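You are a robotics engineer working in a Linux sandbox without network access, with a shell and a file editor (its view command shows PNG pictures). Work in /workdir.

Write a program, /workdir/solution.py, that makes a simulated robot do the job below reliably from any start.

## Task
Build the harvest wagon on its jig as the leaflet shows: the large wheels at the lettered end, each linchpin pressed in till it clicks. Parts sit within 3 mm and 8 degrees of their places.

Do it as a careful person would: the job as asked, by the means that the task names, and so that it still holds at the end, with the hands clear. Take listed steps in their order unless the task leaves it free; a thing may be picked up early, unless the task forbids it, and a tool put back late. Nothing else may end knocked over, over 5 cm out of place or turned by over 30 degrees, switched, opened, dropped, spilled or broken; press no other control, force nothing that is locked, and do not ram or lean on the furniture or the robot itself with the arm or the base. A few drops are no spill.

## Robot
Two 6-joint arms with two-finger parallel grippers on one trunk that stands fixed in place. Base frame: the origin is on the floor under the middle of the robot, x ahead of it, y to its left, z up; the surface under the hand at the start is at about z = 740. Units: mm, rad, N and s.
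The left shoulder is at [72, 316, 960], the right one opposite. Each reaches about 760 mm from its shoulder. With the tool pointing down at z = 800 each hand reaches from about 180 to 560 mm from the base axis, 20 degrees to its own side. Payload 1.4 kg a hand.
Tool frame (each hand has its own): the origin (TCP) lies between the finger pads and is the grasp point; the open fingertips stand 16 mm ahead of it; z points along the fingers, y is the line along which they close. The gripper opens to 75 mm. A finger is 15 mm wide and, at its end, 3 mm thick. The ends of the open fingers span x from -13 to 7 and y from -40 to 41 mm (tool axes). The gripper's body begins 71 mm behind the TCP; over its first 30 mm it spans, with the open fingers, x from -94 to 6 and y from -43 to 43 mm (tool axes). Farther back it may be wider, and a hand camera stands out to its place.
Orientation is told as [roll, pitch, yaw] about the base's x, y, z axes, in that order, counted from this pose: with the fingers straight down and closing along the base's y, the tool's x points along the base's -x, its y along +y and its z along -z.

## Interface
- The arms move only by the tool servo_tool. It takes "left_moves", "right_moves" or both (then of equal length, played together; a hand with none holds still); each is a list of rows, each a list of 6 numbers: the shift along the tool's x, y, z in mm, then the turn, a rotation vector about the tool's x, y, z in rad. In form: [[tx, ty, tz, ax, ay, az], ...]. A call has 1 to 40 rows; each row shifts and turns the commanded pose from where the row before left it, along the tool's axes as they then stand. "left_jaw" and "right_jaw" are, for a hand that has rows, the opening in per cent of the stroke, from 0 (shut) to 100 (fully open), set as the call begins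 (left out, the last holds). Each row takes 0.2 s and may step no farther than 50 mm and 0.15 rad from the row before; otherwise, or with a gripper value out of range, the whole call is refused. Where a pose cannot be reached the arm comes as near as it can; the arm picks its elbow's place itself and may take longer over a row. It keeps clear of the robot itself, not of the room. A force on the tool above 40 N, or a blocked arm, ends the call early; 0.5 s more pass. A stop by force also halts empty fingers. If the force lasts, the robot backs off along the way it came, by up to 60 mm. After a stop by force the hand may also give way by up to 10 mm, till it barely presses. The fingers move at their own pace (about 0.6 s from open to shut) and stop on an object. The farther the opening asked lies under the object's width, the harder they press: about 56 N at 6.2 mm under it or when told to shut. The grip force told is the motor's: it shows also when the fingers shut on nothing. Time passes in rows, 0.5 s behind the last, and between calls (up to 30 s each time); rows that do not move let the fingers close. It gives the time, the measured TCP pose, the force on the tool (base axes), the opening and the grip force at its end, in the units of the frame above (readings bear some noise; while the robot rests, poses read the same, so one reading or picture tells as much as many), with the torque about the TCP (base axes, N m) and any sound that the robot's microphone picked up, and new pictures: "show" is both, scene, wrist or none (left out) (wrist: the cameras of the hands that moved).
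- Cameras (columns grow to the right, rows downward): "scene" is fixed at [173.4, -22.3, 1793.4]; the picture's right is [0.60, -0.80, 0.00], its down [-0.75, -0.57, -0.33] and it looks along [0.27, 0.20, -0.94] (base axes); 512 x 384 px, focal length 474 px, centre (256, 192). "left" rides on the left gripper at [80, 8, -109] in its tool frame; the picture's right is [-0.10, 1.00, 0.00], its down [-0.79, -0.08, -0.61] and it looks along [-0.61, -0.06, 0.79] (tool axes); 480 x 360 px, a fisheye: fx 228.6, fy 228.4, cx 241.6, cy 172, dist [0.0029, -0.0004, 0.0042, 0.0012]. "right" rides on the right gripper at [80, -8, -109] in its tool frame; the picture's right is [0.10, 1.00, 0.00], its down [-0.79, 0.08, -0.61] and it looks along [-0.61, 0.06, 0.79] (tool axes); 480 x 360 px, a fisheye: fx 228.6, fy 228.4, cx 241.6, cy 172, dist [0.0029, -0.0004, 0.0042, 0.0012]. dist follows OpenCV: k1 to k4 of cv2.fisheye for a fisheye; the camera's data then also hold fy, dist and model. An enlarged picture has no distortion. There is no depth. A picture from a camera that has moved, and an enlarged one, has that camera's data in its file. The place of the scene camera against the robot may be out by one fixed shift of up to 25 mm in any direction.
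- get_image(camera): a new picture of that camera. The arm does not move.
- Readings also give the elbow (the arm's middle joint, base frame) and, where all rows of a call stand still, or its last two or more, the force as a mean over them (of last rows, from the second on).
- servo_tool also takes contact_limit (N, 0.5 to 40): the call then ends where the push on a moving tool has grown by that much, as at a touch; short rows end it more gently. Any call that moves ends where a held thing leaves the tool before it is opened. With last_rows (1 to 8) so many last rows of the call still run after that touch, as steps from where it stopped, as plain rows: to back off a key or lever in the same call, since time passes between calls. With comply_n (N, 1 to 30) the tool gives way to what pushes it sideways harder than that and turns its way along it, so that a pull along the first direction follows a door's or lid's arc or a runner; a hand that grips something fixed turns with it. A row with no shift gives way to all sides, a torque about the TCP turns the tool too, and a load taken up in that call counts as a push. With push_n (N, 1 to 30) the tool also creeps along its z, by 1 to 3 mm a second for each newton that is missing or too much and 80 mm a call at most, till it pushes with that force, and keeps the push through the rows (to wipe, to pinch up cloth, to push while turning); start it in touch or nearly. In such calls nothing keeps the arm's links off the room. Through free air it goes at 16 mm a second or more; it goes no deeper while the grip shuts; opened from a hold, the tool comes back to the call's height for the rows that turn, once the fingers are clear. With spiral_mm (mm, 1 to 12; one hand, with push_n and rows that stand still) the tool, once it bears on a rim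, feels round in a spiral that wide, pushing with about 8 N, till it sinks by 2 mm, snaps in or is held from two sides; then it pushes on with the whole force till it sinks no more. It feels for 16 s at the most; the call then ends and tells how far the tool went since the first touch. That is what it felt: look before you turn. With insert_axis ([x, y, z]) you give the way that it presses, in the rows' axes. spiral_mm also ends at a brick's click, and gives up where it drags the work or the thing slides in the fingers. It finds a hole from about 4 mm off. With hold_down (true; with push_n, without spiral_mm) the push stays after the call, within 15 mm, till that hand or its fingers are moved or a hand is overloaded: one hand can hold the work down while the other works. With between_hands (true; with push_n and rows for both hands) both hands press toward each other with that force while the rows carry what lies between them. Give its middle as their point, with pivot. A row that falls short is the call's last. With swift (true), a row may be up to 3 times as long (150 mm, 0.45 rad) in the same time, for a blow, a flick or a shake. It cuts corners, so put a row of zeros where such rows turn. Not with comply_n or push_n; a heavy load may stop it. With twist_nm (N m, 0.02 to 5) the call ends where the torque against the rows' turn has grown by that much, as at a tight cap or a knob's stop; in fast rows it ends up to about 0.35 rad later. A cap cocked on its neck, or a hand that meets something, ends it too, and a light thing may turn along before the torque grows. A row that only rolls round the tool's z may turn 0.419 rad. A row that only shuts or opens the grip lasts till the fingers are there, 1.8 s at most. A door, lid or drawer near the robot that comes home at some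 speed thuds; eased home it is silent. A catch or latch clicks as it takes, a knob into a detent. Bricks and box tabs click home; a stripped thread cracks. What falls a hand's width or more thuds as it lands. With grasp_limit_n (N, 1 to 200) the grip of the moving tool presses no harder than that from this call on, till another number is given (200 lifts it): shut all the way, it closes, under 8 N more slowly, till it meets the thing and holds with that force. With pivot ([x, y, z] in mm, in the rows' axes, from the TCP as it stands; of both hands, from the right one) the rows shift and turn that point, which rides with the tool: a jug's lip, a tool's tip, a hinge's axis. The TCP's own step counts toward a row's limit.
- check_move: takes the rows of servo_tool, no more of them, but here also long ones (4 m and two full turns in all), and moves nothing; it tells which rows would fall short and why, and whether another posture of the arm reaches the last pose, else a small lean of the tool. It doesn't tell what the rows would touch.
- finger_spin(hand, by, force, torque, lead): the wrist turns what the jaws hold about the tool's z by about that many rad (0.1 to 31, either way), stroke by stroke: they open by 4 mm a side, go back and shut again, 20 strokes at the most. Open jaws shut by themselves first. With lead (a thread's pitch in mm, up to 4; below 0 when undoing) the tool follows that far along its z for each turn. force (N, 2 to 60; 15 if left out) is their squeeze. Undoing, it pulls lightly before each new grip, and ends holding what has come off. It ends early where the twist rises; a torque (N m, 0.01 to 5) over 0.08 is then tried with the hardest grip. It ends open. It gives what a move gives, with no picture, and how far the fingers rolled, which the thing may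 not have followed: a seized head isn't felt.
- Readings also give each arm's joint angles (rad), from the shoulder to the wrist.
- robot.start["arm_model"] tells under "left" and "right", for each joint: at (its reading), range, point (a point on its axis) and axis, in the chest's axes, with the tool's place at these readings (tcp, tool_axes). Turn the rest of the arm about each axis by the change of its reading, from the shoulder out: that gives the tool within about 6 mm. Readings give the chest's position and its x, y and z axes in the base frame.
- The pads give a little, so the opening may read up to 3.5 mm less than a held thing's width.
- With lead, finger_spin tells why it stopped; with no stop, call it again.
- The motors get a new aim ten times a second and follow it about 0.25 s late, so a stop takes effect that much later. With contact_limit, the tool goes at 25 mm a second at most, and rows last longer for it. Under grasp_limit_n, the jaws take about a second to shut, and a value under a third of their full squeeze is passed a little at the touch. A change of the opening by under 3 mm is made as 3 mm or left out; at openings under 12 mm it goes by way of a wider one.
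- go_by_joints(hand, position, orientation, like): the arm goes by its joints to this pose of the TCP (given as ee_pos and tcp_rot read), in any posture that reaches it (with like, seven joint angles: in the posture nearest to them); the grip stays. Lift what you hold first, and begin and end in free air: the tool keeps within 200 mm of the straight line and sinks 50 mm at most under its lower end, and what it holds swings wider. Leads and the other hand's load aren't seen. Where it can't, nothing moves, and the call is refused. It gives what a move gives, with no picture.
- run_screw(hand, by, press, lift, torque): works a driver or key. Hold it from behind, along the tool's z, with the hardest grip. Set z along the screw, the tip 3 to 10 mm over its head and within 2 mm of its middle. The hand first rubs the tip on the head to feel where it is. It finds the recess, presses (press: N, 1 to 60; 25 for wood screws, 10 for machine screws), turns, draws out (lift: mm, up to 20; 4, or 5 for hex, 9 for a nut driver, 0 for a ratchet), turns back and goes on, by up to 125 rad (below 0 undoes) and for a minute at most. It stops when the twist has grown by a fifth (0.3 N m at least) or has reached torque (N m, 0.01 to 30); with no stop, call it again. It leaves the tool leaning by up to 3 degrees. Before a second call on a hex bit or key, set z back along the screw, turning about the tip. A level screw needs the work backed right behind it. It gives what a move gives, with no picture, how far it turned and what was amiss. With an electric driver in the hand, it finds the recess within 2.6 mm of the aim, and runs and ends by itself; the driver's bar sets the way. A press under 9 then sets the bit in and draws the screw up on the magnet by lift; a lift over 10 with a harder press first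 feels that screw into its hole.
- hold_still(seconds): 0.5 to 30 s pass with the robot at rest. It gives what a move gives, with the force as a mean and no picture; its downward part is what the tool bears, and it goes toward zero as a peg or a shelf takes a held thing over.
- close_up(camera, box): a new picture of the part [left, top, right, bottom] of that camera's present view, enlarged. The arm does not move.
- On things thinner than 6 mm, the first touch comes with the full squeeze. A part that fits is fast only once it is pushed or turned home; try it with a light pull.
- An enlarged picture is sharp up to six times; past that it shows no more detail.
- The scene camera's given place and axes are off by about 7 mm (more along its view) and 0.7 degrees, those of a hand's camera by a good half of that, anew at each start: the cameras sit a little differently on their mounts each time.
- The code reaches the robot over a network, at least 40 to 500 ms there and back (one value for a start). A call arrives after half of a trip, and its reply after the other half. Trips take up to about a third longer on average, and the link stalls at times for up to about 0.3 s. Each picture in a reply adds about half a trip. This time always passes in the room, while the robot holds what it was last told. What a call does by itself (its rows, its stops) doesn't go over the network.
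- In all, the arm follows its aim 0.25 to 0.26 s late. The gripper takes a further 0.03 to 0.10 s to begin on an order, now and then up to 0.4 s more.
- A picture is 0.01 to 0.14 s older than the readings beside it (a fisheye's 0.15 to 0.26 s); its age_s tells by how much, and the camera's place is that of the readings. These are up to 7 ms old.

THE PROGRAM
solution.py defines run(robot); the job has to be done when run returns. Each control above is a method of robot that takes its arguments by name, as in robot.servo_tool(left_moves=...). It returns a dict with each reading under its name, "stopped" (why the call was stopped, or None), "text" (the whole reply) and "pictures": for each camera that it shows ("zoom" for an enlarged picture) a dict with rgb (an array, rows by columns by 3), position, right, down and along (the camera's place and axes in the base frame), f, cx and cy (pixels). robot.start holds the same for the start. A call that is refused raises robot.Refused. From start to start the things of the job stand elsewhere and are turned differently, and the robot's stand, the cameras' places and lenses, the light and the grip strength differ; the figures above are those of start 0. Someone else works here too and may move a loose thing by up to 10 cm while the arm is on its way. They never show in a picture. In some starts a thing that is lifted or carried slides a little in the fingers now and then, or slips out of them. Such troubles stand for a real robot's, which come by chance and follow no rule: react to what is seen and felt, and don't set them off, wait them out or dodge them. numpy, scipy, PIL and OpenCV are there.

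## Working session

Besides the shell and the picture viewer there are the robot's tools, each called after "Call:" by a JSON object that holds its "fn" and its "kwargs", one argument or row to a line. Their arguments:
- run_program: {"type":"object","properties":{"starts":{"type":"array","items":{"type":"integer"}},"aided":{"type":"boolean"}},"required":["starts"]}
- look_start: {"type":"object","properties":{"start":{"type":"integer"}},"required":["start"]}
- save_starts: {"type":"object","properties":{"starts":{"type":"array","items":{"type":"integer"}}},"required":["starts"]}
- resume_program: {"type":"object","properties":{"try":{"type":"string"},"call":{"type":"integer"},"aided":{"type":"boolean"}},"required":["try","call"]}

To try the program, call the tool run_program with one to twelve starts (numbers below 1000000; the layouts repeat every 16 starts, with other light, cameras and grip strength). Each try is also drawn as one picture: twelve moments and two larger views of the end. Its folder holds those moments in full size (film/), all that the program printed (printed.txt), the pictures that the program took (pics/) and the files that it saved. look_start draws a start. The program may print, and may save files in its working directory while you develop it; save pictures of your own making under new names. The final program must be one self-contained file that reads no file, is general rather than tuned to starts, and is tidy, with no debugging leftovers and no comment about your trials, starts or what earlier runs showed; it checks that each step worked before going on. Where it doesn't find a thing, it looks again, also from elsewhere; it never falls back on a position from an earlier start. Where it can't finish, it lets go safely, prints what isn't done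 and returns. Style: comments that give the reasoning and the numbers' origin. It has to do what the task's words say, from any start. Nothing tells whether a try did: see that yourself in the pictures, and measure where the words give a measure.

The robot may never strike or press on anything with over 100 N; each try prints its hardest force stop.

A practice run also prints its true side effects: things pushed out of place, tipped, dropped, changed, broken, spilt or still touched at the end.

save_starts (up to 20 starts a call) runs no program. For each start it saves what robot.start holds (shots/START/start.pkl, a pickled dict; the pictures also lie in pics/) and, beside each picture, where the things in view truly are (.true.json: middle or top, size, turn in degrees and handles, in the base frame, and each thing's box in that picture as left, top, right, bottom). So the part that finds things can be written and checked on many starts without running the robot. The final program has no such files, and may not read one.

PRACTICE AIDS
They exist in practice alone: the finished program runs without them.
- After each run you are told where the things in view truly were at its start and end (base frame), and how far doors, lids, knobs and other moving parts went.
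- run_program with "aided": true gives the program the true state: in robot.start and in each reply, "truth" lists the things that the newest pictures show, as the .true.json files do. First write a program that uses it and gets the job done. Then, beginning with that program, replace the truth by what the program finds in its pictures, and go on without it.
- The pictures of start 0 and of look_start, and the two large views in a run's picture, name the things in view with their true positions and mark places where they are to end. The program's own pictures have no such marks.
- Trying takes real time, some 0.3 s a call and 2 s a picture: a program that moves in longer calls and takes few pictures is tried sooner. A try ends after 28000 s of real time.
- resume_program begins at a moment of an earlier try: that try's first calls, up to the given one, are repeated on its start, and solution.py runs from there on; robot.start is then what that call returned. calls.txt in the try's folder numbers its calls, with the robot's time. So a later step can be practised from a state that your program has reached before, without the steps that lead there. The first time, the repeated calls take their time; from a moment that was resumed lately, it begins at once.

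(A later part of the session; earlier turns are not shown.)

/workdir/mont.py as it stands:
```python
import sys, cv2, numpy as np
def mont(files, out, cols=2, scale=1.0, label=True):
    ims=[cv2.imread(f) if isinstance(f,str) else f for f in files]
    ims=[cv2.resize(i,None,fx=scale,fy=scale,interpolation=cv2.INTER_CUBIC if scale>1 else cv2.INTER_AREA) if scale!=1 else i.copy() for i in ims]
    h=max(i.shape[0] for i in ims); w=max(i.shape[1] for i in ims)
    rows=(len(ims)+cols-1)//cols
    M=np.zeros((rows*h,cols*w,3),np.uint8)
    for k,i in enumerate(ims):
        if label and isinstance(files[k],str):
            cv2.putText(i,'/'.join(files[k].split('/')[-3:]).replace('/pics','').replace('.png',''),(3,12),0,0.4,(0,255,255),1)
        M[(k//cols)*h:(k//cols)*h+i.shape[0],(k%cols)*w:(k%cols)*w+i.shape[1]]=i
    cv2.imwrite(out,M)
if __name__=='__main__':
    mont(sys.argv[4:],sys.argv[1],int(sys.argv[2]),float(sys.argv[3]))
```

```bash
cd /workdir; cat src/kin.py src/vis.py
```

```text
"""Builds the harvest wagon on its jig, in the leaflet's order: large wheels, their linchpins, small wheels, their
linchpins, pumpkin, stake sides.

The wagon fixes the world frame. Every part is a small solid model whose edges are fitted to the pictures, and the
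fits of the wagon calibrate both arms. Grasps and paths are planned against these models; the last millimetres are
steered by the hand's camera, and each step is checked by eye, by touch or by ear. Units: mm, rad, N.
"""
import itertools

import cv2
import numpy as np
from scipy.spatial import ConvexHull
from scipy.spatial.distance import cdist
from scipy.spatial.transform import Rotation


# ---------------------------------------------------------------------------------------------------- geometry

X, Y, Z = np.eye(3)
QUARTER = np.pi / 2
TABLE = 740.0                       # the table's top; the calibration takes up any difference
DOWN = np.diag([-1.0, 1.0, -1.0])   # the tool's axes at roll = pitch = yaw = 0


class Trouble(Exception):
    """A step did not go as planned; the caller looks again and tries anew."""


def length(v):
    return float(np.sqrt(np.dot(v, v)))


def unit(v):
    return np.asarray(v, float) / length(v)


def rot(v):
    angle = length(v)
    K = np.array([[0, -v[2], v[1]], [v[2], 0, -v[0]], [-v[1], v[0], 0]])
    if angle < 1e-9:
        return np.eye(3) + K
    return np.eye(3) + np.sin(angle) / angle * K + (1 - np.cos(angle)) / angle ** 2 * K @ K


def rotvec(R):
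    return Rotation.from_matrix(R).as_rotvec()


def pose(R=np.eye(3), at=(0, 0, 0)):
    T = np.eye(4)
    T[:3, :3], T[:3, 3] = R, at
    return T


def shift(by):
    return pose(at=by)


def turn(axis, degrees):
    return pose(rot(axis * np.radians(degrees)))


def inv(T):
    return pose(T[:3, :3].T, -T[:3, :3].T @ T[:3, 3])


def apply(T, points):
    return np.asarray(points, float) @ T[:3, :3].T + T[:3, 3]


def motion(twist, centre):
    """The rigid motion that shifts `centre` by twist[:3] and turns about it by twist[3:]."""
    R = rot(twist[3:])
    return pose(R, centre + twist[:3] - R @ centre)


def twist_of(M, centre):
    return np.r_[apply(M, centre) - centre, rotvec(M[:3, :3])]


def between(A, B, mm, rad):
    """Poses on the straight way from A (left out) to B, at most mm and rad apart."""
    twist = twist_of(B @ inv(A), A[:3, 3])
    n = int(np.ceil(max(length(twist[:3]) / mm, length(twist[3:]) / rad, 1e-6)))
    return [motion(twist * (i + 1) / n, A[:3, 3]) @ A for i in range(n)]


def swing(a, b):
    """The shortest rotation that takes direction a to direction b."""
    axis = np.cross(a, b)
    return rot(axis / (length(axis) + 1e-12) * np.arctan2(length(axis), np.dot(a, b)))


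# -------------------------------------------------------------------------------------------------- kinematics
# Link lengths and ranges are those of robot.start["arm_model"]. Its third joint is fixed and left out here.

SHOULDER = {'left': np.array([60.0, 300.0, 960.0]), 'right': np.array([60.0, -300.0, 960.0])}
SENSE = {'left': np.array([-1, 1, 1, 1, -1, -1.0]), 'right': np.ones(6)}
UPPER_ARM, FOREARM, WRIST_LINK = 264.0, np.array([245.0, 0, 60]), 74.0
WRIST = np.array([44.0, 0, 166.3])  # from the wrist's centre to the TCP, in the tool's axes
# The ranges stop short of a straight elbow and of the wrist's two singular ends.
LOWEST = np.array([-1.9, -1.45, 0.42, -1.536, 0.25, -2.059])
HIGHEST = np.array([1.9, 2.0, 3.0, 1.536, 2.89, 2.059])


def chain(side, q):
    """A point on each joint's axis, the axes, and the tool's pose."""
    s = SENSE[side]
    R = rot(Z * q[0] * s[0])
    points, axes = [SHOULDER[side]], [Z * s[0]]
    for link, angle in (((20, 0, 0), q[1]), (UPPER_ARM * Z, q[2] - QUARTER), (FOREARM, q[3] - QUARTER)):
        points.append(points[-1] + R @ link)
        axes.append(R[:, 1])
        R = R @ rot(Y * angle)
    points += 2 * [points[-1] - WRIST_LINK * R[:, 2]]
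    axes.append(-R[:, 0] * s[4])
    R = R @ rot(-X * s[4] * (q[4] - QUARTER))
    axes.append(-R[:, 2] * s[5])
    R = R @ rot(-Z * s[5] * q[5]) @ DOWN
    return np.array(points), np.array(axes), pose(R, points[-1] + R @ WRIST)


def forward(side, q):
    return chain(side, q)[2]


def backward(side, T):
    """Joint angles (elbow up) for one pose or a stack of them; out of reach, the elbow comes out straight."""
    s = SENSE[side]
    x, y, z = np.moveaxis(T[..., :3, 3] - T[..., :3, :3] @ WRIST - SHOULDER[side], -1, 0)
    heading = np.arctan2(y, x)
    N, cos, sin = T[..., :3, :3] @ DOWN, np.cos(heading)[..., None], np.sin(heading)[..., None]
    ahead, across = cos * N[..., 0, :] + sin * N[..., 1, :], cos * N[..., 1, :] - sin * N[..., 0, :]
    pitch = np.arctan2(ahead[..., 2], N[..., 2, 2])
    roll = -np.arcsin(np.clip(across[..., 2], -1, 1))
    spin = np.arctan2(across[..., 0], across[..., 1])
    r, h = np.hypot(x, y) - 20 + WRIST_LINK * np.sin(pitch), z + WRIST_LINK * np.cos(pitch)
    fore = length(FOREARM)
    bend = np.arccos(np.clip((r * r + h * h - UPPER_ARM ** 2 - fore ** 2) / (2 * UPPER_ARM * fore), -1, 1))
    lift = np.arctan2(r, h) - np.arctan2(fore * np.sin(bend), UPPER_ARM + fore * np.cos(bend))
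    elbow = bend + np.arctan2(FOREARM[2], FOREARM[0])
    flex = (pitch - lift - elbow + 2 * np.pi) % (2 * np.pi) - np.pi
    return np.stack([heading * s[0], lift, elbow, flex, QUARTER - roll * s[4], -spin * s[5]], -1)


def room(q):
    """How far the joints are from the nearest end of their ranges."""
    return np.minimum(q - LOWEST, HIGHEST - q).min(-1)


# ------------------------------------------------------------------------------------------------ solid models

# The materials' colours in white light, as the cameras show them. No edge is sought beside 'unknown'.
COLOURS = dict(table=(150, 170, 145), red=(195, 62, 58), wood=(232, 195, 142), black=(56, 54, 58),
               white=(232, 226, 210), steel=(205, 203, 200), orange=(235, 125, 30), stem=(105, 70, 50),
               socket=(60, 16, 15), bore=(85, 55, 28), unknown=(150, 170, 145))
MATERIAL = {name: i for i, name in enumerate(COLOURS)}
RGB = np.array(list(COLOURS.values()), np.float32)
FAR = 30.0  # gaps wider than this are all the same to the planner


class Solid:
    """A convex lump: its planes serve for hiding and for distances, its edges for matching."""

    def __init__(self, points, material='unknown', weight=1.0):
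        hull = ConvexHull(points)
        eq = hull.equations
        self.material, self.weight = MATERIAL[material], weight * (material != 'unknown')
        self.planes = eq[np.unique(np.round(eq, 4), axis=0, return_index=True)[1]]
        self.triangles, self.corners = hull.points[hull.simplices], hull.points[hull.vertices]
        self.centre = self.corners.mean(0)
        self.radius = np.linalg.norm(self.corners - self.centre, axis=1).max()
        face, k = np.nonzero(hull.neighbors > np.arange(len(eq))[:, None])
        n1, n2 = eq[face, :3], eq[hull.neighbors[face, k], :3]
        bend = (n1 * n2).sum(1)
        real = bend < 0.99999
        self.a, self.b = (hull.points[hull.simplices[face, (k + i) % 3]][real] for i in (1, 2))
        self.n1, self.n2, self.crease = n1[real], n2[real], bend[real] < 0.8

    def skin(self, spacing):
        """Points all over the surface, about `spacing` apart, the corners among them."""
        points = [self.corners]
        for a, b, c in self.triangles:
            n = int(max(length(b - a), length(c - a), length(c - b)) / spacing * 1.5) + 1
            i, j = np.triu_indices(n + 1)
            points.append(a + np.outer(i, b - a) / n + np.outer(n - j, c - a) / n)
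        points = np.vstack(points)
        return points[np.unique(np.round(points / spacing), axis=0, return_index=True)[1]]


class Shape(list):
    """Solids that move as one, with a ball round them all. A body is a (shape, pose) pair."""

    def __init__(self, solids):
        super().__init__(solids)
        corners = np.vstack([s.corners for s in solids])
        self.centre = (corners.min(0) + corners.max(0)) / 2
        self.radius = np.linalg.norm(corners - self.centre, axis=1).max()


def box(x, y, z, *look):
    return Solid(list(itertools.product(x, y, z)), *look)


def lathe(profile, *look, place=np.eye(4), sides=32):
    """A turned shape about z from (height, radius) pairs; the polygon straddles the circle."""
    t = (np.arange(sides) + 0.5) * 2 * np.pi / sides
    ring = np.c_[np.cos(t), np.sin(t), 0 * t] * 2 / (1 + np.cos(np.pi / sides))
    return Solid(apply(place, np.vstack([ring * r + Z * h for h, r in profile])), *look)


def gap(balls, bodies):
    """The least distance between balls (rows of x, y, z, radius) and bodies; below zero they overlap."""
    least = FAR
    for shape, T in bodies:
        offset = balls[:, :3] - apply(T, shape.centre)
        near = balls[np.einsum('ij,ij->i', offset, offset) < (shape.radius + max(least, 0) + balls[:, 3]) ** 2]
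        if not len(near):
            continue
        points = apply(inv(T), near[:, :3])
        for solid in shape:
            offset = points - solid.centre
            i = np.einsum('ij,ij->i', offset, offset) < (solid.radius + max(least, 0) + near[:, 3]) ** 2
            if i.any():
                outside = (points[i] @ solid.planes[:, :3].T + solid.planes[:, 3]).max(1)
                least = min(least, (outside - near[i, 3]).min())
    return least


def carried(T, balls):
    return np.c_[apply(T, balls[:, :3]), balls[:, 3]]


def cast(bodies, eye, rays):
    """Distance, material and upward share of the normal where each ray from `eye` first meets something."""
    depth = np.where(rays[:, 2] < -1e-3, (TABLE - eye[2]) / np.minimum(rays[:, 2], -1e-3), 1e5)
    material, up = np.zeros(len(rays), int), np.ones(len(rays))

    def grazing(ball, origin, directions):
        v = ball.centre - origin
        return np.nonzero(v @ v - np.maximum(directions @ v, 0) ** 2 < ball.radius ** 2)[0]

    for shape, T in bodies:
        origin, directions = apply(inv(T), eye), rays @ T[:3, :3]
        if not len(grazing(shape, origin, directions)):
            continue
        for s in shape:
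            near = grazing(s, origin, directions)
            if not len(near):
                continue
            slope = directions[near] @ s.planes[:, :3].T
            t = -(s.planes[:, :3] @ origin + s.planes[:, 3]) / np.where(np.abs(slope) < 1e-9, 1e-9, slope)
            entries = np.where(slope < 0, t, -1e9)
            face, entry = entries.argmax(1), entries.max(1)
            hit = (entry < np.where(slope < 0, 1e9, t).min(1)) & (entry > 0) & (entry < depth[near])
            i = near[hit]
            depth[i], material[i], up[i] = entry[hit], s.material, s.planes[face[hit], :3] @ T[2, :3]
    return depth, material, up


# ---------------------------------------------------------------------------------- fitting models to pictures

def features(rgb):
    """Log brightness and two log colour ratios: exposure and colour cast only shift them."""
    r, g, b = np.moveaxis(np.log(rgb.astype(np.float32) + 14), -1, 0)
    return np.stack([0.17 * (r + g + b), 1.8 * (r - g), 0.9 * (g - b)], -1)


class Picture:
    """One picture with its lens. `told` is the camera's pose as given, `camera` the one believed."""

    def __init__(self, data, camera=None):
        self.colour = np.ascontiguousarray(data['rgb'], np.float32)
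        self.size = np.array(self.colour.shape[1::-1])
        self.f = np.array([data['f'], data.get('fy', data['f'])])
        self.c = np.array([data['cx'], data['cy']]) - 0.5   # array indices count from the first pixel's middle
        self.fisheye = data.get('model') == 'fisheye'
        if self.fisheye:
            self.angle = np.linspace(0, 2.0, 400)
            self.bent = self.angle * np.polyval(np.r_[data['dist'][::-1], 1], self.angle ** 2)
        axes = Rotation.from_matrix(np.array([data['right'], data['down'], data['along']]).T).as_matrix()
        self.told = pose(axes, data['position'])
        self.camera = self.told if camera is None else camera

    def project(self, points):
        p = (np.atleast_2d(points) - self.camera[:3, 3]) @ self.camera[:3, :3]
        if self.fisheye:
            r = np.hypot(p[:, 0], p[:, 1]) + 1e-9
            scale = np.interp(np.arctan2(r, p[:, 2]), self.angle, self.bent) / r
        else:
            scale = 1 / np.maximum(p[:, 2], 1.0)
        return self.c + self.f * p[:, :2] * scale[:, None]

    def rays(self, pixels):
        m = (np.atleast_2d(pixels) - self.c) / self.f
        r = np.hypot(m[:, 0], m[:, 1]) + 1e-9
        t = np.interp(r, self.bent, self.angle) if self.fisheye else np.arctan(r)
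        return np.c_[m * (np.sin(t) / r)[:, None], np.cos(t)] @ self.camera[:3, :3].T

    def scale(self, point):
        """Pixels for a millimetre at that point."""
        return self.f[0] / length(point - self.camera[:3, 3])

    def inside(self, pixels, margin=3):
        ok = ((pixels >= margin) & (pixels < self.size - margin)).all(-1)
        if self.fisheye:  # the lens's circle of light fades out at about one focal length from the middle
            ok &= np.linalg.norm(pixels - self.c, axis=-1) < self.f[0]
        return ok

    def sample(self, pixels, image=None):
        pixels = np.asarray(pixels, np.float32)
        return cv2.remap(self.colour if image is None else image, pixels[..., 0], pixels[..., 1], cv2.INTER_LINEAR,
                         borderMode=cv2.BORDER_REPLICATE)


def likeness(found, expected):
    """0 to 1: how well a colour step in a picture agrees with the expected one, in kind and in size."""
    dot = np.maximum((found * expected).sum(-1), 0)
    size = (expected ** 2).sum(-1)
    return np.tanh(2.2 * dot / size) * dot ** 2 / (size * (found ** 2).sum(-1) + 1e-6)


class Outline:
    """Points on the visible edges of some bodies, each with the colour step to expect there."""

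    def __init__(self, picture, bodies, others, spacing):
        self.picture = picture
        eye = picture.camera[:3, 3]
        A, B, weight = [], [], []
        for shape, T in bodies:
            origin = apply(inv(T), eye)
            for s in shape:
                if s.weight:
                    front1, front2 = (((origin - s.a) * n).sum(1) > 0 for n in (s.n1, s.n2))
                    use = (front1 != front2) | (front1 & s.crease)
                    A.append(apply(T, s.a[use]))
                    B.append(apply(T, s.b[use]))
                    weight.append(np.full(use.sum(), s.weight))
        A, B, weight = np.vstack(A), np.vstack(B), np.concatenate(weight)
        spans = np.minimum(np.linalg.norm(picture.project(A) - picture.project(B), axis=1), 2000)
        ends = np.cumsum(spans)
        at = np.arange(spacing / 2, spans.sum() - 1e-6, spacing)
        edge = np.searchsorted(ends, at)
        P = B[edge] + (A - B)[edge] * ((ends[edge] - at) / spans[edge])[:, None]
        uv = picture.project(P)
        ok = picture.inside(uv) & ((P - eye) @ picture.camera[:3, 2] > 10)
        edge, P, uv = edge[ok], P[ok], uv[ok]
        tangent = picture.project(P + 1e-3 * (B - A)[edge]) - uv
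        normal = tangent[:, ::-1] * (1, -1) / (np.linalg.norm(tangent, axis=1)[:, None] + 1e-12)
        probes = picture.rays(np.vstack([uv + k * normal for k in (0, -1.2, 1.2, -2.5, 2.5)]))
        depth, material, up = (v.reshape(5, -1) for v in cast(list(bodies) + list(others), eye, probes))
        # The light comes from above, so upright faces are the darker ones.
        shaded = RGB[material[1:3]] * (0.7 + 0.3 * np.maximum(up[1:3], -0.3))[..., None]
        step = np.diff(features(shaded), axis=0)[0]
        size, distance = np.linalg.norm(step, axis=1), np.linalg.norm(P - eye, axis=1)
        ok = (depth[0] > distance - 0.4) & (size > 0.12) & (material != MATERIAL['unknown']).all(0)
        # An edge right beside another one can't be told from it.
        ok &= (depth[1:].min(0) > distance - 25) & (material[1] == material[3]) & (material[2] == material[4])
        self.points, self.pixels, self.normal, self.step = P[ok], uv[ok], normal[ok], step[ok]
        self.weight = (weight[edge] * np.where(material[1] == material[2], 0.3, 1) * np.minimum(size / 0.4, 1))[ok]

    def best_shift(self, reach):
        """The shift of the whole outline, within `reach` pixels, that agrees best; and how well it does."""
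        grain = max(1.0, reach / 12)
        image = self.picture.colour if grain < 1.5 else cv2.GaussianBlur(self.picture.colour, (0, 0), 0.6 * grain)
        k = np.arange(-int(reach / grain), int(reach / grain) + 1) * grain
        shifts = np.stack(np.meshgrid(k, k), -1).reshape(-1, 2)
        i = np.arange(0, len(self.pixels), len(self.pixels) // 150 + 1)
        at, across = self.pixels[i, None] + shifts, self.normal[i, None] * (0.8 + 0.7 * grain)
        found = features(self.picture.sample(at + across, image)) - features(self.picture.sample(at - across, image))
        score = self.weight[i] @ (likeness(found, self.step[i, None]) * self.picture.inside(at))
        best = np.argmax(score * (1 - 0.1 * (shifts ** 2).sum(1) / reach ** 2))
        return shifts[best], score[best] / self.weight[i].sum()

    def match(self, pixels, reach):
        """Seeks each point's edge along its normal: where it lies (`found`) and how `sure` that is."""
        s = np.arange(-reach - 3, reach + 3.1, 0.5)
        line = pixels[:, None] + s[:, None] * self.normal[:, None]
        along = self.normal[:, None, ::-1] * (1, -1)
        rgb = sum(self.picture.sample(line + k * along) for k in (-1.2, 0, 1.2)) / 3
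        F = features(rgb)
        mid = np.arange(6, len(s) - 6)
        like = likeness(F[:, mid + 3] - F[:, mid - 3], self.step[:, None])
        sharp = np.maximum(((F[:, mid + 1] - F[:, mid - 1]) * self.step[:, None]).sum(-1), 0)
        sharp /= sharp.max(1, initial=1e-6)[:, None]
        best = np.argmax(like * (0.6 + 0.4 * sharp) * (1 - 0.35 * (s[mid] / (reach + 0.5)) ** 2), 1)
        rows = np.arange(len(pixels))
        # Ratios lean toward the darker side, so the edge itself is placed by the plain colours.
        window = rgb[rows[:, None], mid[best][:, None] + np.arange(-6, 7)]
        slope = ((window[:, 2:] - window[:, :-2]) * (window[:, 10] - window[:, 2])[:, None]).sum(-1)
        slope = np.maximum(slope[:, 1:-1] - 0.4 * np.maximum(slope[:, 2:9].max(1), 0)[:, None], 0) + 1e-9
        place = s[mid[best]] + 0.5 * (slope @ np.arange(-4, 5)) / slope.sum(1)
        self.found = pixels + place[:, None] * self.normal
        self.sure = like[rows, best] * self.picture.inside(pixels)


class Fit:
    """Shifts and turns bodies as one, about `centre`, till their edges lie on those in the pictures.

    spread: how far off they may be, three shifts and three turns along `axes`. search: how far to look for them
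    (mm). Gives `motion`, its `covariance`, the `agreement` (the share of the outline that was found) and `count`
    (how many points of it).
    """

    def __init__(self, pictures, bodies, others, centre, spread, axes=np.eye(3), search=0.0, rounds=(5, 3, 1.5)):
        self.motion, self.agreement, self.count, self.expected = np.eye(4), 0.0, 0, 0
        basis = np.kron(np.eye(2), axes) * spread
        self.covariance = basis @ basis.T
        radius = max(shape.radius for shape, _ in bodies)
        x = np.zeros(6)
        for n, reach in enumerate(rounds):
            now = [(shape, self.motion @ T) for shape, T in bodies]
            lines = [Outline(p, now, others, np.clip(radius * p.scale(centre) / 12, 1.5, 4)) for p in pictures]
            self.lines = lines = [line for line in lines if len(line.points) >= 5]
            if not lines:
                return
            for line in lines:
                far = search * line.picture.scale(centre) if n == 0 else 0
                line.match(line.pixels + (line.best_shift(far)[0] if far > 2 else 0), reach)
                line.home = apply(inv(self.motion), line.points)

            def misses(x):
                M = motion(basis @ x, centre)
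                return np.concatenate([((line.picture.project(apply(M, line.home)) - line.found) * line.normal).sum(1)
                                       for line in lines])

            weight, sure = (np.concatenate([getattr(line, k) for line in lines]) for k in ('weight', 'sure'))
            r = misses(x)
            for soft in (max(4 * reach, np.abs(r).mean() * 2), reach, 0.5 * reach, max(0.25 * reach, 0.5)):
                J = np.array([misses(x + d) - r for d in 1e-3 * np.eye(6)]).T * 1e3
                # Neighbouring points err alike, so each counts as if it were good to 1.5 px only.
                w = weight * sure * (sure > 0.15) / (1 + (r / soft) ** 2) ** 2 / 1.5 ** 2
                normal = J.T @ (J * w[:, None]) + np.eye(6)
                x -= np.linalg.solve(normal, J.T @ (w * r) + x)
                r = misses(x)
            self.motion = motion(basis @ x, centre)
        good = (np.abs(r) < 1.2) & (sure > 0.25)
        self.agreement, self.count, self.expected = weight @ good / weight.sum(), int(good.sum()), len(good)
        self.covariance = basis @ np.linalg.inv(normal) @ basis.T
```

```bash
cd /workdir; cat src/parts.py src/hand.py
```

```text
# --------------------------------------------------------------------------------------------------- the parts
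# All sizes were measured in enlarged pictures of the kit and of the gripper.

BED_TOP, AXLE_RADIUS, AXLE_END, PIN_HOLE = 68.0, 4.5, 85.7, 76.5
AXLES = {'large wheel': (-62.0, 36.0), 'small wheel': (62.0, 30.0)}  # x and z; the lettered end is at -x
BOLSTER, HUB = 44.8, 12.0                                            # half their lengths along the axle
SOCKETS = (30.0, 37.0)
ON_AXLE = turn(X, -90)                                               # lays z along the wagon's y


def wagon_shape():
    """The origin is on the table under the peg; x points to the headboard."""
    solids = [box((-95, 95), (-45, 45), (54, BED_TOP), 'red'), box((87, 95), (-45, 45), (67, 108), 'red'),
              lathe([(67, 4), (81.3, 4), (82.5, 2.8)], 'wood', sides=16),
              box((-53, 53), (-22, 22), (0, 40), 'wood', 0), box((-53, 53), (-21, 21), (40, 50)),       # jig
              box((-12, 12), (-52, 52), (0, 4)),                                                        # its feet
              box((90, 149), (-5, 5), (36, 44)), box((141, 149), (-20, 20), (36, 44)),                  # tongue
              box((-95.1, -94), (-38, 38), (55.5, 66.5))]                                               # letters
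    t = np.linspace(0, 2 * np.pi, 16, endpoint=False)
    for (x, z), s in itertools.product(AXLES.values(), (1, -1)):
        solids.append(lathe([(s * 40, AXLE_RADIUS), (s * (AXLE_END - 1), AXLE_RADIUS), (s * AXLE_END, 3.5)], 'wood',
                            place=shift((x, 0, z)) @ ON_AXLE, sides=24))
        rim = np.c_[1.8 * np.cos(t), s * PIN_HOLE + 1.8 * np.sin(t), np.sqrt(4.56 ** 2 - (1.8 * np.cos(t)) ** 2)]
        solids.append(Solid(np.vstack([rim, rim * (1, 1, 0)]) + (x, 0, z), 'bore', 3))
    solids += [box((x - 7, x + 7), (-BOLSTER, BOLSTER), (z - 8, 63), 'wood', 0.5) for x, z in AXLES.values()]
    solids += [box((x - 4.3, x + 4.3), (y - 4.3, y + 4.3), (67, BED_TOP + 0.02), 'socket')
               for x, y in itertools.product(*((-v, v) for v in SOCKETS))]
    return Shape(solids)


WAGON = wagon_shape()

# The gripper, a little larger than life. A finger is a wedge, given by sections: z, x from, x to, thickness.
WEDGE = [(16, -3.8, 7, 2.3), (4, -14, 7.3, 4.4), (-22, -37, 7.5, 11.5), (-56, -68, 8, 26)]
FINGERS = {s: Shape([Solid([(x, s * y, z) for z, x0, x1, thick in pair for x in (x0, x1) for y in (0, thick)])
                     for pair in zip(WEDGE, WEDGE[1:])]) for s in (1, -1)}
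PALM = Shape([box((-94, 8), (-48, 48), (-101, -58)),
              lathe([(-175, 33), (-100, 33)], place=shift(-44 * X), sides=10),                  # motor
              box((-20, 70), (-16, 16), (-135, -105)),                                          # camera's stalk
              Solid(apply(pose(rot(-0.66 * Y), (80, 0, -109)), box((-16, 16), (-25, 25), (-30, 3)).corners))])
# The last 12 mm of each finger as its own camera sees them; they tell where that camera sits.
TIPS = {s: Shape([Solid([(x, s * y, z) for x, z, thick in ((5.5, 16, 1.7), (-3.6, 16, 2), (6.5, 15, 2), (7, 3, 4.6),
                                                          (-14.8, 3, 4.2)) for y in (0, thick)], 'black'),
                  box((-16, 8), (-s, 6 * s), (-20, 3.5))]) for s in (1, -1)}
PINCH = 10.0  # things are held this far ahead of the TCP, where the pads reach 6 mm beyond them on all sides


def as_balls(shape, spacings, radii):
    return np.vstack([np.insert(solid.skin(spacing), 3, radius, 1)
                      for solid, spacing, radius in zip(shape, spacings, radii)])


# Only the fingertips are steered by eye, so the parts farther back get a wider berth.
FINGER_BALLS = {s: as_balls(FINGERS[s], (3, 5, 9), (0, 0.7, 2)) for s in (1, -1)}
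PALM_BALLS = as_balls(PALM, (16, 25, 20, 12), (5, 6, 5, 3))


def gripper(T, opening, fingers=FINGERS):
    return [(fingers[s], T @ shift(s * opening / 2 * Y)) for s in (1, -1)] + [(PALM, T)]


def gripper_balls(opening):
    return np.vstack([FINGER_BALLS[s] + (0, s * opening / 2, 0, 0) for s in (1, -1)] + [PALM_BALLS])


class Grasp:
    """The tool's pose in a part's frame: it closes on `point` along `closing` and comes in along `approach`."""

    def __init__(self, point, closing, approach, width, cost, depth=PINCH):
        self.tool = pose(np.c_[np.cross(closing, approach), closing, approach], point - depth * approach)
        self.width, self.cost = width, cost
        self.opening = max(width + 8, 12.5)  # below 12 mm the fingers would first swing wider


class Kind:
    """A sort of thing: its shape, the turns that leave it alike, and the ways to hold it."""

    def __init__(self, name, solids, grasps=(), spins=1, flip=None):
        self.name, self.shape, self.round = name, Shape(solids), spins > 2
        self.balls = as_balls(solids, [max(3, self.shape.radius / 8)] * len(solids), [0] * len(solids))
        alike = [turn(Z, 360 * i / spins) for i in range(spins)]
        self.alike = np.array(alike + ([T @ flip for T in alike] if flip is not None else []))
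        self.grasps = [g for g in grasps if gap(carried(g.tool, gripper_balls(g.opening)), [(self.shape, np.eye(4))]) > 1.5]


def lean(direction, about, degrees):
    return rot(about * np.radians(degrees)) @ direction


def wheel_kind(name, R):
    """The axis is z. Held across its tread it can go all the way home; by its faces it can be reached from afar."""
    solids = [lathe([(-4.4, R - 0.6), (-3.8, R), (3.8, R), (4.4, R - 0.6)], 'black', sides=40),
              lathe([(-4.43, R - 1.85), (4.43, R - 1.85)], 'white', sides=40),
              lathe([(-4.46, R - 6), (4.46, R - 6)], sides=20),                                 # web and spokes
              lathe([(-HUB, 9), (HUB, 9)], 'white', sides=24)]
    grasps = [Grasp(0 * X, Y, lean(-X, Y, a), 2 * R, abs(a) / 60, depth) for a in range(-90, 91, 15) for depth in (10, 12)]
    grasps += [Grasp(X * (R / 3 + 11.5), Z, lean(-X, Z, a), 8.8, 2.5 + abs(a) / 60) for a in range(-60, 61, 15)]
    return Kind(name, solids, grasps, 48, turn(X, 180))


def pin_kind():
    """The origin is under the head. The shaft serves to lend it to the other hand."""
    solids = [lathe([(0, 3.5), (2, 5.5), (13, 5.5), (15, 3.5)], 'black', sides=24),
              lathe([(-13, 0.6), (-11, 1.6), (0.5, 1.6)], 'steel', sides=12)]
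    grasps = [Grasp(10 * Z, Y, lean(-Z, Y, a), 11, abs(a) / 100, 10 if abs(a) < 60 else 11.5) for a in range(-120, 121, 15)]
    grasps += [Grasp(-11 * Z, Y, lean(Z, Y, a), 3.2, 1, 10 if abs(a) < 60 else 11.5) for a in range(-105, 106, 15)]
    return Kind('linchpin', solids, grasps, 48)


def pumpkin_kind():
    profile = [(0, 12), (4, 19.5), (11, 24.3), (21, 26), (31, 24.3), (38, 19.5), (42, 12)]
    solids = [lathe(profile, 'orange', sides=24), lathe([(41, 4), (52, 3)], 'stem', sides=10)]
    grasps = [Grasp(21 * Z, Y, lean(-Z, Y, a), 52, abs(a) / 90, 7) for a in range(-70, 71, 10)]
    return Kind('pumpkin', solids, grasps, 48)


def side_kind():
    """The origin is midway between the stakes' feet; x runs along the rails."""
    solids = [box((-77.8, 77.8), (-4.35, 4.35), z, 'white') for z in ((13.4, 25.4), (37.7, 50))]
    solids += [box((x - 4, x + 4), (-3.9, 3.9), (0, 53), 'wood') for x in (-SOCKETS[0], SOCKETS[0])]
    grasps = [Grasp(np.array([x, 0, 43.5]), Y, lean(-Z, Y, a), 8.7, abs(a) / 90 + abs(x) / 25)
              for x in (0, -15, 15, -45, 45) for a in range(-60, 61, 10)]
    return Kind('stake side', solids, grasps, 2)


LARGE, SMALL = wheel_kind('large wheel', 27.9), wheel_kind('small wheel', 21.9)
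PIN, PUMPKIN, SIDE = pin_kind(), pumpkin_kind(), side_kind()
RACK = Kind('rack', [box((-100, 100), (-50, 50), (0, 16), 'wood')])
BLOCK = Kind('pin block', [box((-85, 85), (-20, 20), (0, 16), 'wood')])
BLOCK_HOLES = [shift((x, 0, 16)) for x in (-63, -21, 21, 63)]


def rack_places(mirror):
    """Where a rack holds its parts. The two racks are mirror images."""
    return {LARGE: shift((-58, -30 * mirror, 34.5)) @ ON_AXLE, SMALL: shift((52, -30 * mirror, 28.5)) @ ON_AXLE,
            SIDE: shift((0, 30 * mirror, 3))}


# ---------------------------------------------------------------------------------------------------- the arms

STIFFNESS = np.array([80, 80, 80, 10, 10, 10.0])      # N m/rad, from the joints' lag when pressing on the table
DITHER = np.array([6, 11, 10, 10, 8, 8]) / 1000       # rad; a little more than the lag that friction leaves
HAND_MASS_CENTRE = np.array([-44.0, 0, -90])


class Shot:
    """A new picture from a camera, and enlargements of it for as long as nothing moves."""

    def __init__(self, robot, name, camera):
        self.robot, self.name = robot, name
        self.wide = Picture(robot.get_image(camera=name)['pictures'][name], camera)

    def zoom(self, point, size):
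        """An enlarged picture, `size` mm across at that point; beyond six times it would show no more."""
        wide = self.wide
        width = np.clip(size * wide.scale(point), wide.size[0] / 6, 240)
        half = np.array([width, width if wide.fisheye else 0.75 * width]) / 2
        middle = np.clip(wide.project(point)[0], half, wide.size - half)
        reply = self.robot.close_up(camera=self.name, box=[int(v) for v in np.r_[middle - half, middle + half]])
        return Picture(reply['pictures']['zoom'], wide.camera)


class Hand:
    """One arm with its gripper and camera. `q` are the joints as read, `tool` is where the TCP truly is."""

    def __init__(self, cell, side):
        self.cell, self.robot, self.side = cell, cell.robot, side
        self.errors = np.zeros((2, 6))   # each joint's offset, and its sag for a metre of the hand's lever
        self.held = self.grip = None     # the thing in the fingers and its pose in the tool's frame
        self.read(self.robot.start)
        self.aim, self.lead = self.q, np.zeros(6)
        self.mount = inv(forward(side, self.q)) @ Picture(self.robot.start['pictures'][side]).told

    def read(self, reply):
        def value(name):
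            return reply[f'{self.side}_{name}']

        R = Rotation.from_euler('xyz', value('tcp_rot')).as_matrix() @ DOWN
        self.q = backward(self.side, pose(R, value('ee_pos')))
        self.opening, self.force = value('opening'), np.array(value('ft_force'))

    # ---- where it is

    def levers(self, q):
        points, axes, T = chain(self.side, q)
        return (np.cross(apply(T, HAND_MASS_CENTRE) - points, -Z) * axes).sum(1) / 1000

    def bend(self, q):
        """By how much the true joint angles differ from the readings q."""
        return self.errors[0] + self.errors[1] * self.levers(q)

    def tool_at(self, q):
        return self.cell.base @ forward(self.side, q + self.bend(q))

    @property
    def tool(self):
        return self.tool_at(self.q)

    def joints_for(self, T):
        """The readings at which the tool truly has this pose. For a stack of poses the sag is taken as it is now."""
        q = backward(self.side, inv(self.cell.base) @ T)
        return q - self.bend(q - self.errors[0] if q.ndim == 1 else self.q)

    def jacobian(self, q, centre):
        """The twist about `centre` for a radian of each joint."""
        points, axes, _ = chain(self.side, q)
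        return np.c_[np.cross(axes, centre - points), axes].T

    def link_balls(self, q):
        points, axes, _ = chain(self.side, q + self.bend(self.q))
        motor = points[4] - 70 * axes[4] * SENSE[self.side][4]   # the roll motor sticks out ahead of the wrist
        centres = np.vstack([np.linspace(points[2], points[3], 8), np.linspace(points[4], motor, 3)])
        return carried(self.cell.base, np.insert(centres, 3, 42, 1))

    def bodies(self):
        return gripper(self.tool, self.opening)

    def shot(self):
        return Shot(self.robot, self.side, self.tool @ self.mount)

    def hold(self, thing):
        self.held, self.grip = thing, inv(self.tool) @ thing.pose

    # ---- how it moves

    def play(self, aims, opening=None, **options):
        """Sends the joints' aims as rows of servo_tool. Gives the reply; a stop or a shortfall is Trouble."""
        rows, A = [], forward(self.side, self.aim)
        for q in aims:
            for B in between(A, forward(self.side, q), 49, 0.149):   # a row's limits are 50 mm and 0.15 rad
                step = inv(A) @ B
                rows.append([float(v) for v in np.r_[step[:3, 3], rotvec(step[:3, :3])]])
                A = B
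        if opening is not None:
            options[f'{self.side}_jaw'] = float(np.clip(opening / 0.75, 0, 100))
        for i in range(0, len(rows), 40):
            reply = self.robot.servo_tool(**{f'{self.side}_moves': rows[i:i + 40]}, **options)
            self.cell.read(reply)
            if reply['stopped'] or 'out of reach' in reply['text']:
                self.aim, self.lead = self.q, np.zeros(6)
                raise Trouble(f"the {self.side} arm stopped: {reply['stopped'] or 'out of reach'}")
        self.aim = aims[-1]
        return reply

    def jaws(self, opening, **options):
        """Three still rows give the fingers their 0.6 s."""
        return self.play([self.aim] * 3, opening, **options)

    def follow(self, joints, opening=None):
        """Goes through these readings in turn, at about 200 mm/s."""
        aims = [self.aim]
        for q in joints:
            start, goal = aims[-1], q + self.lead
            way = length(forward(self.side, goal)[:3, 3] - forward(self.side, start)[:3, 3])
            aims += list(np.linspace(start, goal, int(max(way / 35, np.abs(goal - start).max() / 0.11)) + 2)[1:])
        self.play(aims[1:], opening)

    def line(self, poses, step):
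        """The aims for straight ways through these poses, `step` mm a row."""
        way = [self.tool]
        for T in poses:
            way += between(way[-1], T, step, step / 100)
        joints = [self.joints_for(T) for T in way[1:]]
        if room(np.array(joints)).min() < -0.05:
            raise Trouble(f'the {self.side} arm cannot reach that far')
        return [q + self.lead for q in joints]

    def glide(self, *poses, step=10, opening=None):
        return self.play(self.line(poses, step), opening)

    def settle(self, *poses, within=0.6, tries=3):
        """Goes to the last pose as exactly as the readings allow.

        Friction lets the joints stick up to 10 mrad short. A fading shake of the aim leaves each in the middle of
        that band; what is still missing then is added to the aim's lead.
        """
        T = poses[-1]
        aims = self.line(poses, 10)
        goal = self.joints_for(T)
        for n in range(tries):
            shake = [goal + self.lead + DITHER * (1 + 0.25 * n) * (1 - i / 8) * (-1) ** i for i in range(9)]
            self.play(aims + shake)
            aims = []
            self.lead = np.clip(self.lead + 0.8 * (goal - self.q), -0.04, 0.04)
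            if length(apply(self.tool, PINCH * Z) - apply(T, PINCH * Z)) < within:
                break

    def press(self, point, force):
        """Bears on `point` with this force vector: each joint's aim leads by just the torque that it takes.

        Shifting the aim straight ahead instead would twist the soft wrist as well. Gives the reply.
        """
        torque = force @ self.jacobian(self.q, point)[:3] / 1000
        goal = self.q + self.lead + torque / STIFFNESS
        return self.play(list(np.linspace(self.aim, goal, int(np.abs(goal - self.aim).max() / 0.04) + 2)[1:]))
```

```bash
cd /workdir; cat src/cell.py; cat dev.py
```

```text
# ---------------------------------------------------------------------------------------- what is on the table

NEEDED = {RACK: 2, BLOCK: 1, LARGE: 2, SMALL: 2, SIDE: 2, PUMPKIN: 1, PIN: 4}
RESTING = np.array([8, 8, 1.5, 0.02, 0.02, 0.15])   # how far a thing that rests on something may be off its guess
CABINET = Shape([box((-100, 160), (-600, 600), (0, 960))])   # what the arms stand on


class Thing:
    def __init__(self, kind, T):
        self.kind, self.pose, self.mounted = kind, T, False

    @property
    def body(self):
        return self.kind.shape, self.pose

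    @property
    def centre(self):
        return apply(self.pose, self.kind.shape.centre)


class TopView:
    """A picture laid flat on the plane `height` above the table and sorted by colour, against the table's green."""
    CELL = 2.5
    GRID = np.stack(np.meshgrid(np.arange(160, 1000, CELL), np.arange(-650, 750, CELL), indexing='ij'), -1)

    def __init__(self, picture, height):
        points = np.insert(self.GRID, 2, TABLE + height, 2)
        pixels = picture.project(points.reshape(-1, 3)).reshape(self.GRID.shape)
        seen = picture.inside(pixels)
        F = features(picture.sample(pixels))
        green = seen & (F[..., 2] / 0.9 - F[..., 1] / 1.8 > 0.1) & (F[..., 1] < 0.05)
        light, warm, yellow = np.moveaxis(F - (np.median(F[green], 0) if green.any() else features(RGB[0])), -1, 0)
        # The bounds lie between the materials' values in features().
        self.table = seen & (np.abs(warm) < 0.13) & (light > -0.3)
        self.red = seen & (warm > 1.1) & (yellow < 0.1)
        self.orange = seen & (warm > 0.9) & (yellow > 0.3)
        self.wood = seen & (warm > 0.25) & (warm < 1.0) & (yellow > -0.03) & (light > -0.2)
        self.white = seen & (warm > 0.1) & (warm < 0.5) & (yellow < 0) & (light > 0.05)
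        # Black things are told from shadows by being darker than all round them, within a wheel's width.
        around = cv2.morphologyEx(light, cv2.MORPH_CLOSE, np.ones((9, 9), np.uint8))
        self.black = seen & (around - light > 0.16) & (light < -0.12) & (warm < 0.8)

    def blobs(self, mask, least, most):
        """The points of each patch of that area (mm²), the largest first."""
        _, labels, stats, _ = cv2.connectedComponentsWithStats(mask.astype(np.uint8))
        area = stats[:, cv2.CC_STAT_AREA] * self.CELL ** 2
        return [self.GRID[labels == i] for i in np.argsort(-area) if i and least < area[i] < most]

    def slabs(self, mask, size, most):
        """Poses on the table of the oblongs of this size that the mask fills best and the table borders."""
        image = mask.astype(np.float32) - self.table
        k = np.arange(-48, 49) * self.CELL
        offsets = np.stack(np.meshgrid(k, k, indexing='ij'), -1)
        scores, yaws = [], np.arange(0, 180, 6)
        for yaw in yaws:
            outside = (np.abs(offsets @ turn(Z, yaw)[:2, :2]) - np.array(size) / 2).max(-1)
            inner, border = outside < 0, (outside > 2) & (outside < 12)
            scores.append(cv2.filter2D(image, -1, (inner / inner.sum() - border / border.sum()).astype(np.float32)))
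        best, score, found = np.argmax(scores, 0), np.max(scores, 0), []
        while len(found) < most and score.max() > 0.8:   # of a possible 2
            i = np.unravel_index(score.argmax(), score.shape)
            found.append(shift((*self.GRID[i], TABLE)) @ turn(Z, yaws[best[i]]))
            score[np.linalg.norm(self.GRID - self.GRID[i], axis=-1) < 70] = 0
        return found


class Cell:
    """The wagon, the things round it and the two hands, in a world frame that the wagon fixes."""

    def __init__(self, robot):
        self.robot, self.things, self.sightings, self.heard = robot, [], [], ''
        self.base = np.eye(4)   # the robot's base frame in the world
        self.wagon = self.scene_camera = self.leaflet = None
        self.hands = [Hand(self, 'left'), Hand(self, 'right')]

    def read(self, reply):
        for hand in self.hands:
            hand.read(reply)
            if hand.held:
                hand.held.pose = hand.tool @ hand.grip

    def other(self, hand):
        return self.hands[hand is self.hands[0]]

    def all_of(self, kind):
        return [thing for thing in self.things if thing.kind is kind]

    def missing(self):
        return [kind for kind, number in NEEDED.items() if len(self.all_of(kind)) < number]

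    def bodies(self, *without):
        return ([thing.body for thing in self.things if thing not in without]
                + [(WAGON, self.wagon)] * (self.wagon is not None and WAGON not in without))

    def scenery(self, *without):
        """All that may hide an edge or lie behind it."""
        return self.bodies(*without) + [body for hand in self.hands for body in hand.bodies()]

    def surroundings(self):
        """What the arms keep away from, besides the job's own things.

        The table ends about 370 mm left of the wagon and a wall follows. To the right of the job's things lies
        other work: it is low near the robot, and a leaflet stands farther back.
        """
        y = self.wagon[1, 3]
        right = min([y - 330] + [thing.centre[1] - 60 for thing in self.things]) - 90
        room_ = Shape([box((0, 1500), (-1500, 1500), (0, TABLE)), box((-500, 1500), (y + 480, 1500), (0, 2000)),
                       box((180, 1500), (-1500, right), (0, TABLE + 90)), box((560, 1500), (-1500, right), (0, 1100))])
        return [(room_, np.eye(4)), (CABINET, self.base)] + [(self.leaflet, np.eye(4))] * (self.leaflet is not None)

    # ---- calibration

    def sight_wagon(self, picture, spread, search):
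        """Fits the wagon to a picture. The camera's pose is corrected by it if it was seen well."""
        centre = apply(self.wagon, 50 * Z)
        fit = Fit([picture], [(WAGON, self.wagon)], self.scenery(WAGON), centre, spread, search=search,
                  rounds=(8, 6, 4, 3, 1.5) if search > 10 else (4, 2.5, 1.5))
        if fit.agreement < 0.55 or fit.count < 80:
            return None
        picture.camera = inv(fit.motion) @ picture.camera
        return fit

    def calibrate(self, hand=None, picture=None, fit=None):
        """Least squares for the base's pose and the joints' errors, from all the camera poses that the wagon gave."""
        if hand:
            # Backlash and bending that the model lacks leave about 0.8 mm and 0.2 degrees.
            noise = fit.covariance + np.diag([0.8 ** 2] * 3 + [0.0035 ** 2] * 3)
            self.sightings.append((hand, hand.q, picture.camera, np.linalg.inv(noise)))
        centre = apply(self.wagon, 50 * Z)
        prior = np.r_[30, 30, 8, 0.004, 0.004, 0.04, np.tile([0.04] * 6 + [1e-4, 0.04, 0.04, 0.08, 0.08, 1e-4], 2)]
        for _ in range(2):
            x = np.concatenate([twist_of(self.base, centre)] + [h.errors.ravel() for h in self.hands])
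            normal, pull = np.diag(prior ** -2), -x / prior ** 2
            for h, q, camera, weight in self.sightings:
                J, arm = np.zeros((6, 30)), h.jacobian(q + h.bend(q), apply(inv(self.base), centre))
                first = 6 + 12 * self.hands.index(h)
                J[:, :6], J[:, first:first + 12] = np.eye(6), np.c_[arm, arm * h.levers(q)]
                normal += J.T @ weight @ J
                pull += J.T @ weight @ twist_of(camera @ inv(h.tool_at(q) @ h.mount), centre)
            x += np.linalg.solve(normal, pull)
            self.base = motion(x[:6], centre)
            for h, errors in zip(self.hands, x[6:].reshape(2, 2, 6)):
                h.errors = errors
        for h in self.hands:
            if h.held:
                h.held.pose = h.tool @ h.grip

    # ---- finding things

    def find_wagon(self, picture):
        view = TopView(picture, BED_TOP)
        best = None
        for slab, yaw in itertools.product(view.slabs(view.red, (190, 90), 2), (0, 180)):
            T = slab @ turn(Z, yaw)
            fit = Fit([picture], [(WAGON, T)], self.scenery(), T[:3, 3], (20, 20, 5, 0.02, 0.02, 0.1), search=20)
            if fit.agreement > 0.5 and fit.count > (best[0] if best else 50):
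                best = fit.count, fit.motion @ T
        if best:
            T = best[1]
            self.wagon = shift((*T[:2, 3], TABLE)) @ turn(Z, np.degrees(np.arctan2(T[1, 0], T[0, 0])))

    def best_of(self, kind, guesses, pictures, search, without=()):
        """The guess that fits best after fitting, with its fit; None if no guess is borne out."""
        others, picture, ranked = self.scenery(*without), pictures[-1], []
        for T in guesses:
            scale = picture.scale(T[:3, 3])
            line = Outline(picture, [(kind.shape, T)], others, np.clip(kind.shape.radius * scale / 10, 1.5, 6))
            if len(line.points) > 8:
                ranked.append((line.best_shift(max(search * scale, 2))[1] if len(guesses) > 3 else 1, len(ranked), T))
        best = None
        for _, _, T in sorted(ranked, reverse=True)[:3]:
            spread = RESTING * (1, 1, 1, 1, 1, 2 if len(guesses) > 3 else 1)
            fit = Fit(pictures, [(kind.shape, T)], others, apply(T, kind.shape.centre), spread, search=search,
                      rounds=(6, 4, 3, 1.5))
            if fit.agreement > 0.55 and fit.count >= 15 and (not best or fit.agreement > best[1].agreement):
                best = fit.motion @ T, fit
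        return best

    def adopt(self, kind, guesses, pictures, search):
        """Adds a thing of this kind if one is missing and the pictures show one near a guess."""
        found = kind in self.missing() and self.best_of(kind, guesses, pictures, search)
        if found:
            thing = Thing(kind, found[0])
            if all(length(thing.centre - known.centre) > 9 + 0.5 * kind.shape.radius for known in self.all_of(kind)):
                self.things.append(thing)
                return thing

    def survey(self, shot):
        """Seeks whatever is missing. Colours suggest the places; a model's fit to an enlargement decides."""
        wide = shot.wide
        eye = wide.camera[:3, 3]
        if {RACK, BLOCK} & set(self.missing()):
            view = TopView(wide, 16)
            for kind, size in ((RACK, (200, 100)), (BLOCK, (170, 40))):
                for T in view.slabs(view.wood | view.white if kind is RACK else view.wood, size, NEEDED[kind] + 1):
                    self.adopt(kind, [T], [wide], 10)
        for rack in self.all_of(RACK):
            self.fill_rack(rack, shot)
        if PUMPKIN in self.missing():
            view = TopView(wide, 21)
            for blob in view.blobs(view.orange, 1000, 6000):
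                T = shift((*blob.mean(0), TABLE))
                self.adopt(PUMPKIN, [T], [shot.zoom(T[:3, 3] + 25 * Z, 110)], 10)
        if PIN in self.missing():
            view = TopView(wide, 6)
            for blob in view.blobs(view.black, 50, 600):
                at = np.r_[blob.mean(0), TABLE + 5.5]
                behind = cast(self.scenery(*self.all_of(BLOCK)), eye, unit(at - eye)[None])[1][0]
                if PIN in self.missing() and behind == MATERIAL['table'] and self.near_job(at):
                    guesses = [shift(at) @ turn(Z, yaw) @ turn(Y, -90) @ shift(-7.5 * Z) for yaw in range(0, 360, 30)]
                    guesses += [T for block in self.all_of(BLOCK) for T in block.pose @ BLOCK_HOLES
                                if length(np.cross(apply(T, 7.5 * Z) - eye, unit(at - eye))) < 12]
                    self.adopt(PIN, guesses, [shot.zoom(at, 60)], 6)

    def near_job(self, point):
        """The kit is laid out round the wagon; dark spots elsewhere belong to the floor, the robot or other work."""
        x, y, _ = point - self.wagon[:3, 3]
        return -270 < x < 300 and -480 < y < 380

    def fill_rack(self, rack, shot):
        """Looks for wheels and a stake side in a rack, whichever way round it stands."""
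        if {LARGE, SMALL, SIDE} & set(self.missing()) and shot.wide.inside(shot.wide.project(rack.centre))[0]:
            inside = [thing.kind for thing in self.things if length(thing.centre - rack.centre) < 90]
            absent = [kind for kind in (SIDE, LARGE, SMALL) if kind not in inside and kind in self.missing()]
            pictures = [shot.zoom(rack.centre + 20 * Z, 270)] if absent else []
            for kind in absent:
                self.adopt(kind, [rack.pose @ turn(Z, yaw) @ rack_places(mirror)[kind]
                                  for yaw in (0, 180) for mirror in (1, -1)], pictures, 3)

    def find_leaflet(self, picture):
        """The white patch beyond the wagon's tongue. It leans back, so a prism on that patch holds it."""
        view = TopView(picture, 0)
        x, y = np.moveaxis(view.GRID - self.wagon[:2, 3], -1, 0)
        for blob in view.blobs(view.white & (x > 155) & (x < 420) & (np.abs(y) < 330), 5000, np.inf)[:1]:
            corners = blob[ConvexHull(blob).vertices]
            self.leaflet = Shape([Solid([(*corner, z) for corner in corners for z in (TABLE, TABLE + 330)])])
import pickle,glob,sys,time,json,os
from mont import mont
for f in os.environ.get('MODS','kin vis parts hand cell plan job').split():
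    if os.path.exists(f'/workdir/src/{f}.py'): exec(compile(open(f'/workdir/src/{f}.py').read(),f'/workdir/src/{f}.py','exec'))
np.set_printoptions(precision=2,suppress=True,linewidth=170)
def rundir(n): return glob.glob(f'/workdir/runs/{n:03d}_*')[0]
def load(n):
    d=rundir(n); L=pickle.load(open(d+'/log.pkl','rb'))
    return L
def shot(n): return pickle.load(open(f'/workdir/shots/{n}/start.pkl','rb'))
def draw(pic,bodies,others=(),k=1,im=None):
    if im is None: im=cv2.resize(pic.colour.astype(np.uint8)[:,:,::-1],None,fx=k,fy=k,interpolation=cv2.INTER_CUBIC).copy()
    l=Outline(pic,bodies,others,4.5/k)
    if len(l.points):
        l.match(l.pixels,2); r=np.abs(((l.found-l.pixels)*l.normal).sum(1))
        for (u,v),g in zip(l.pixels,(r<1.2)&(l.sure>.25)): cv2.circle(im,(int(((u+.5)*k-.5)*16),int(((v+.5)*k-.5)*16)),12,(255,80,0) if g else (255,0,255),-1,cv2.LINE_AA,4)
    return im
```

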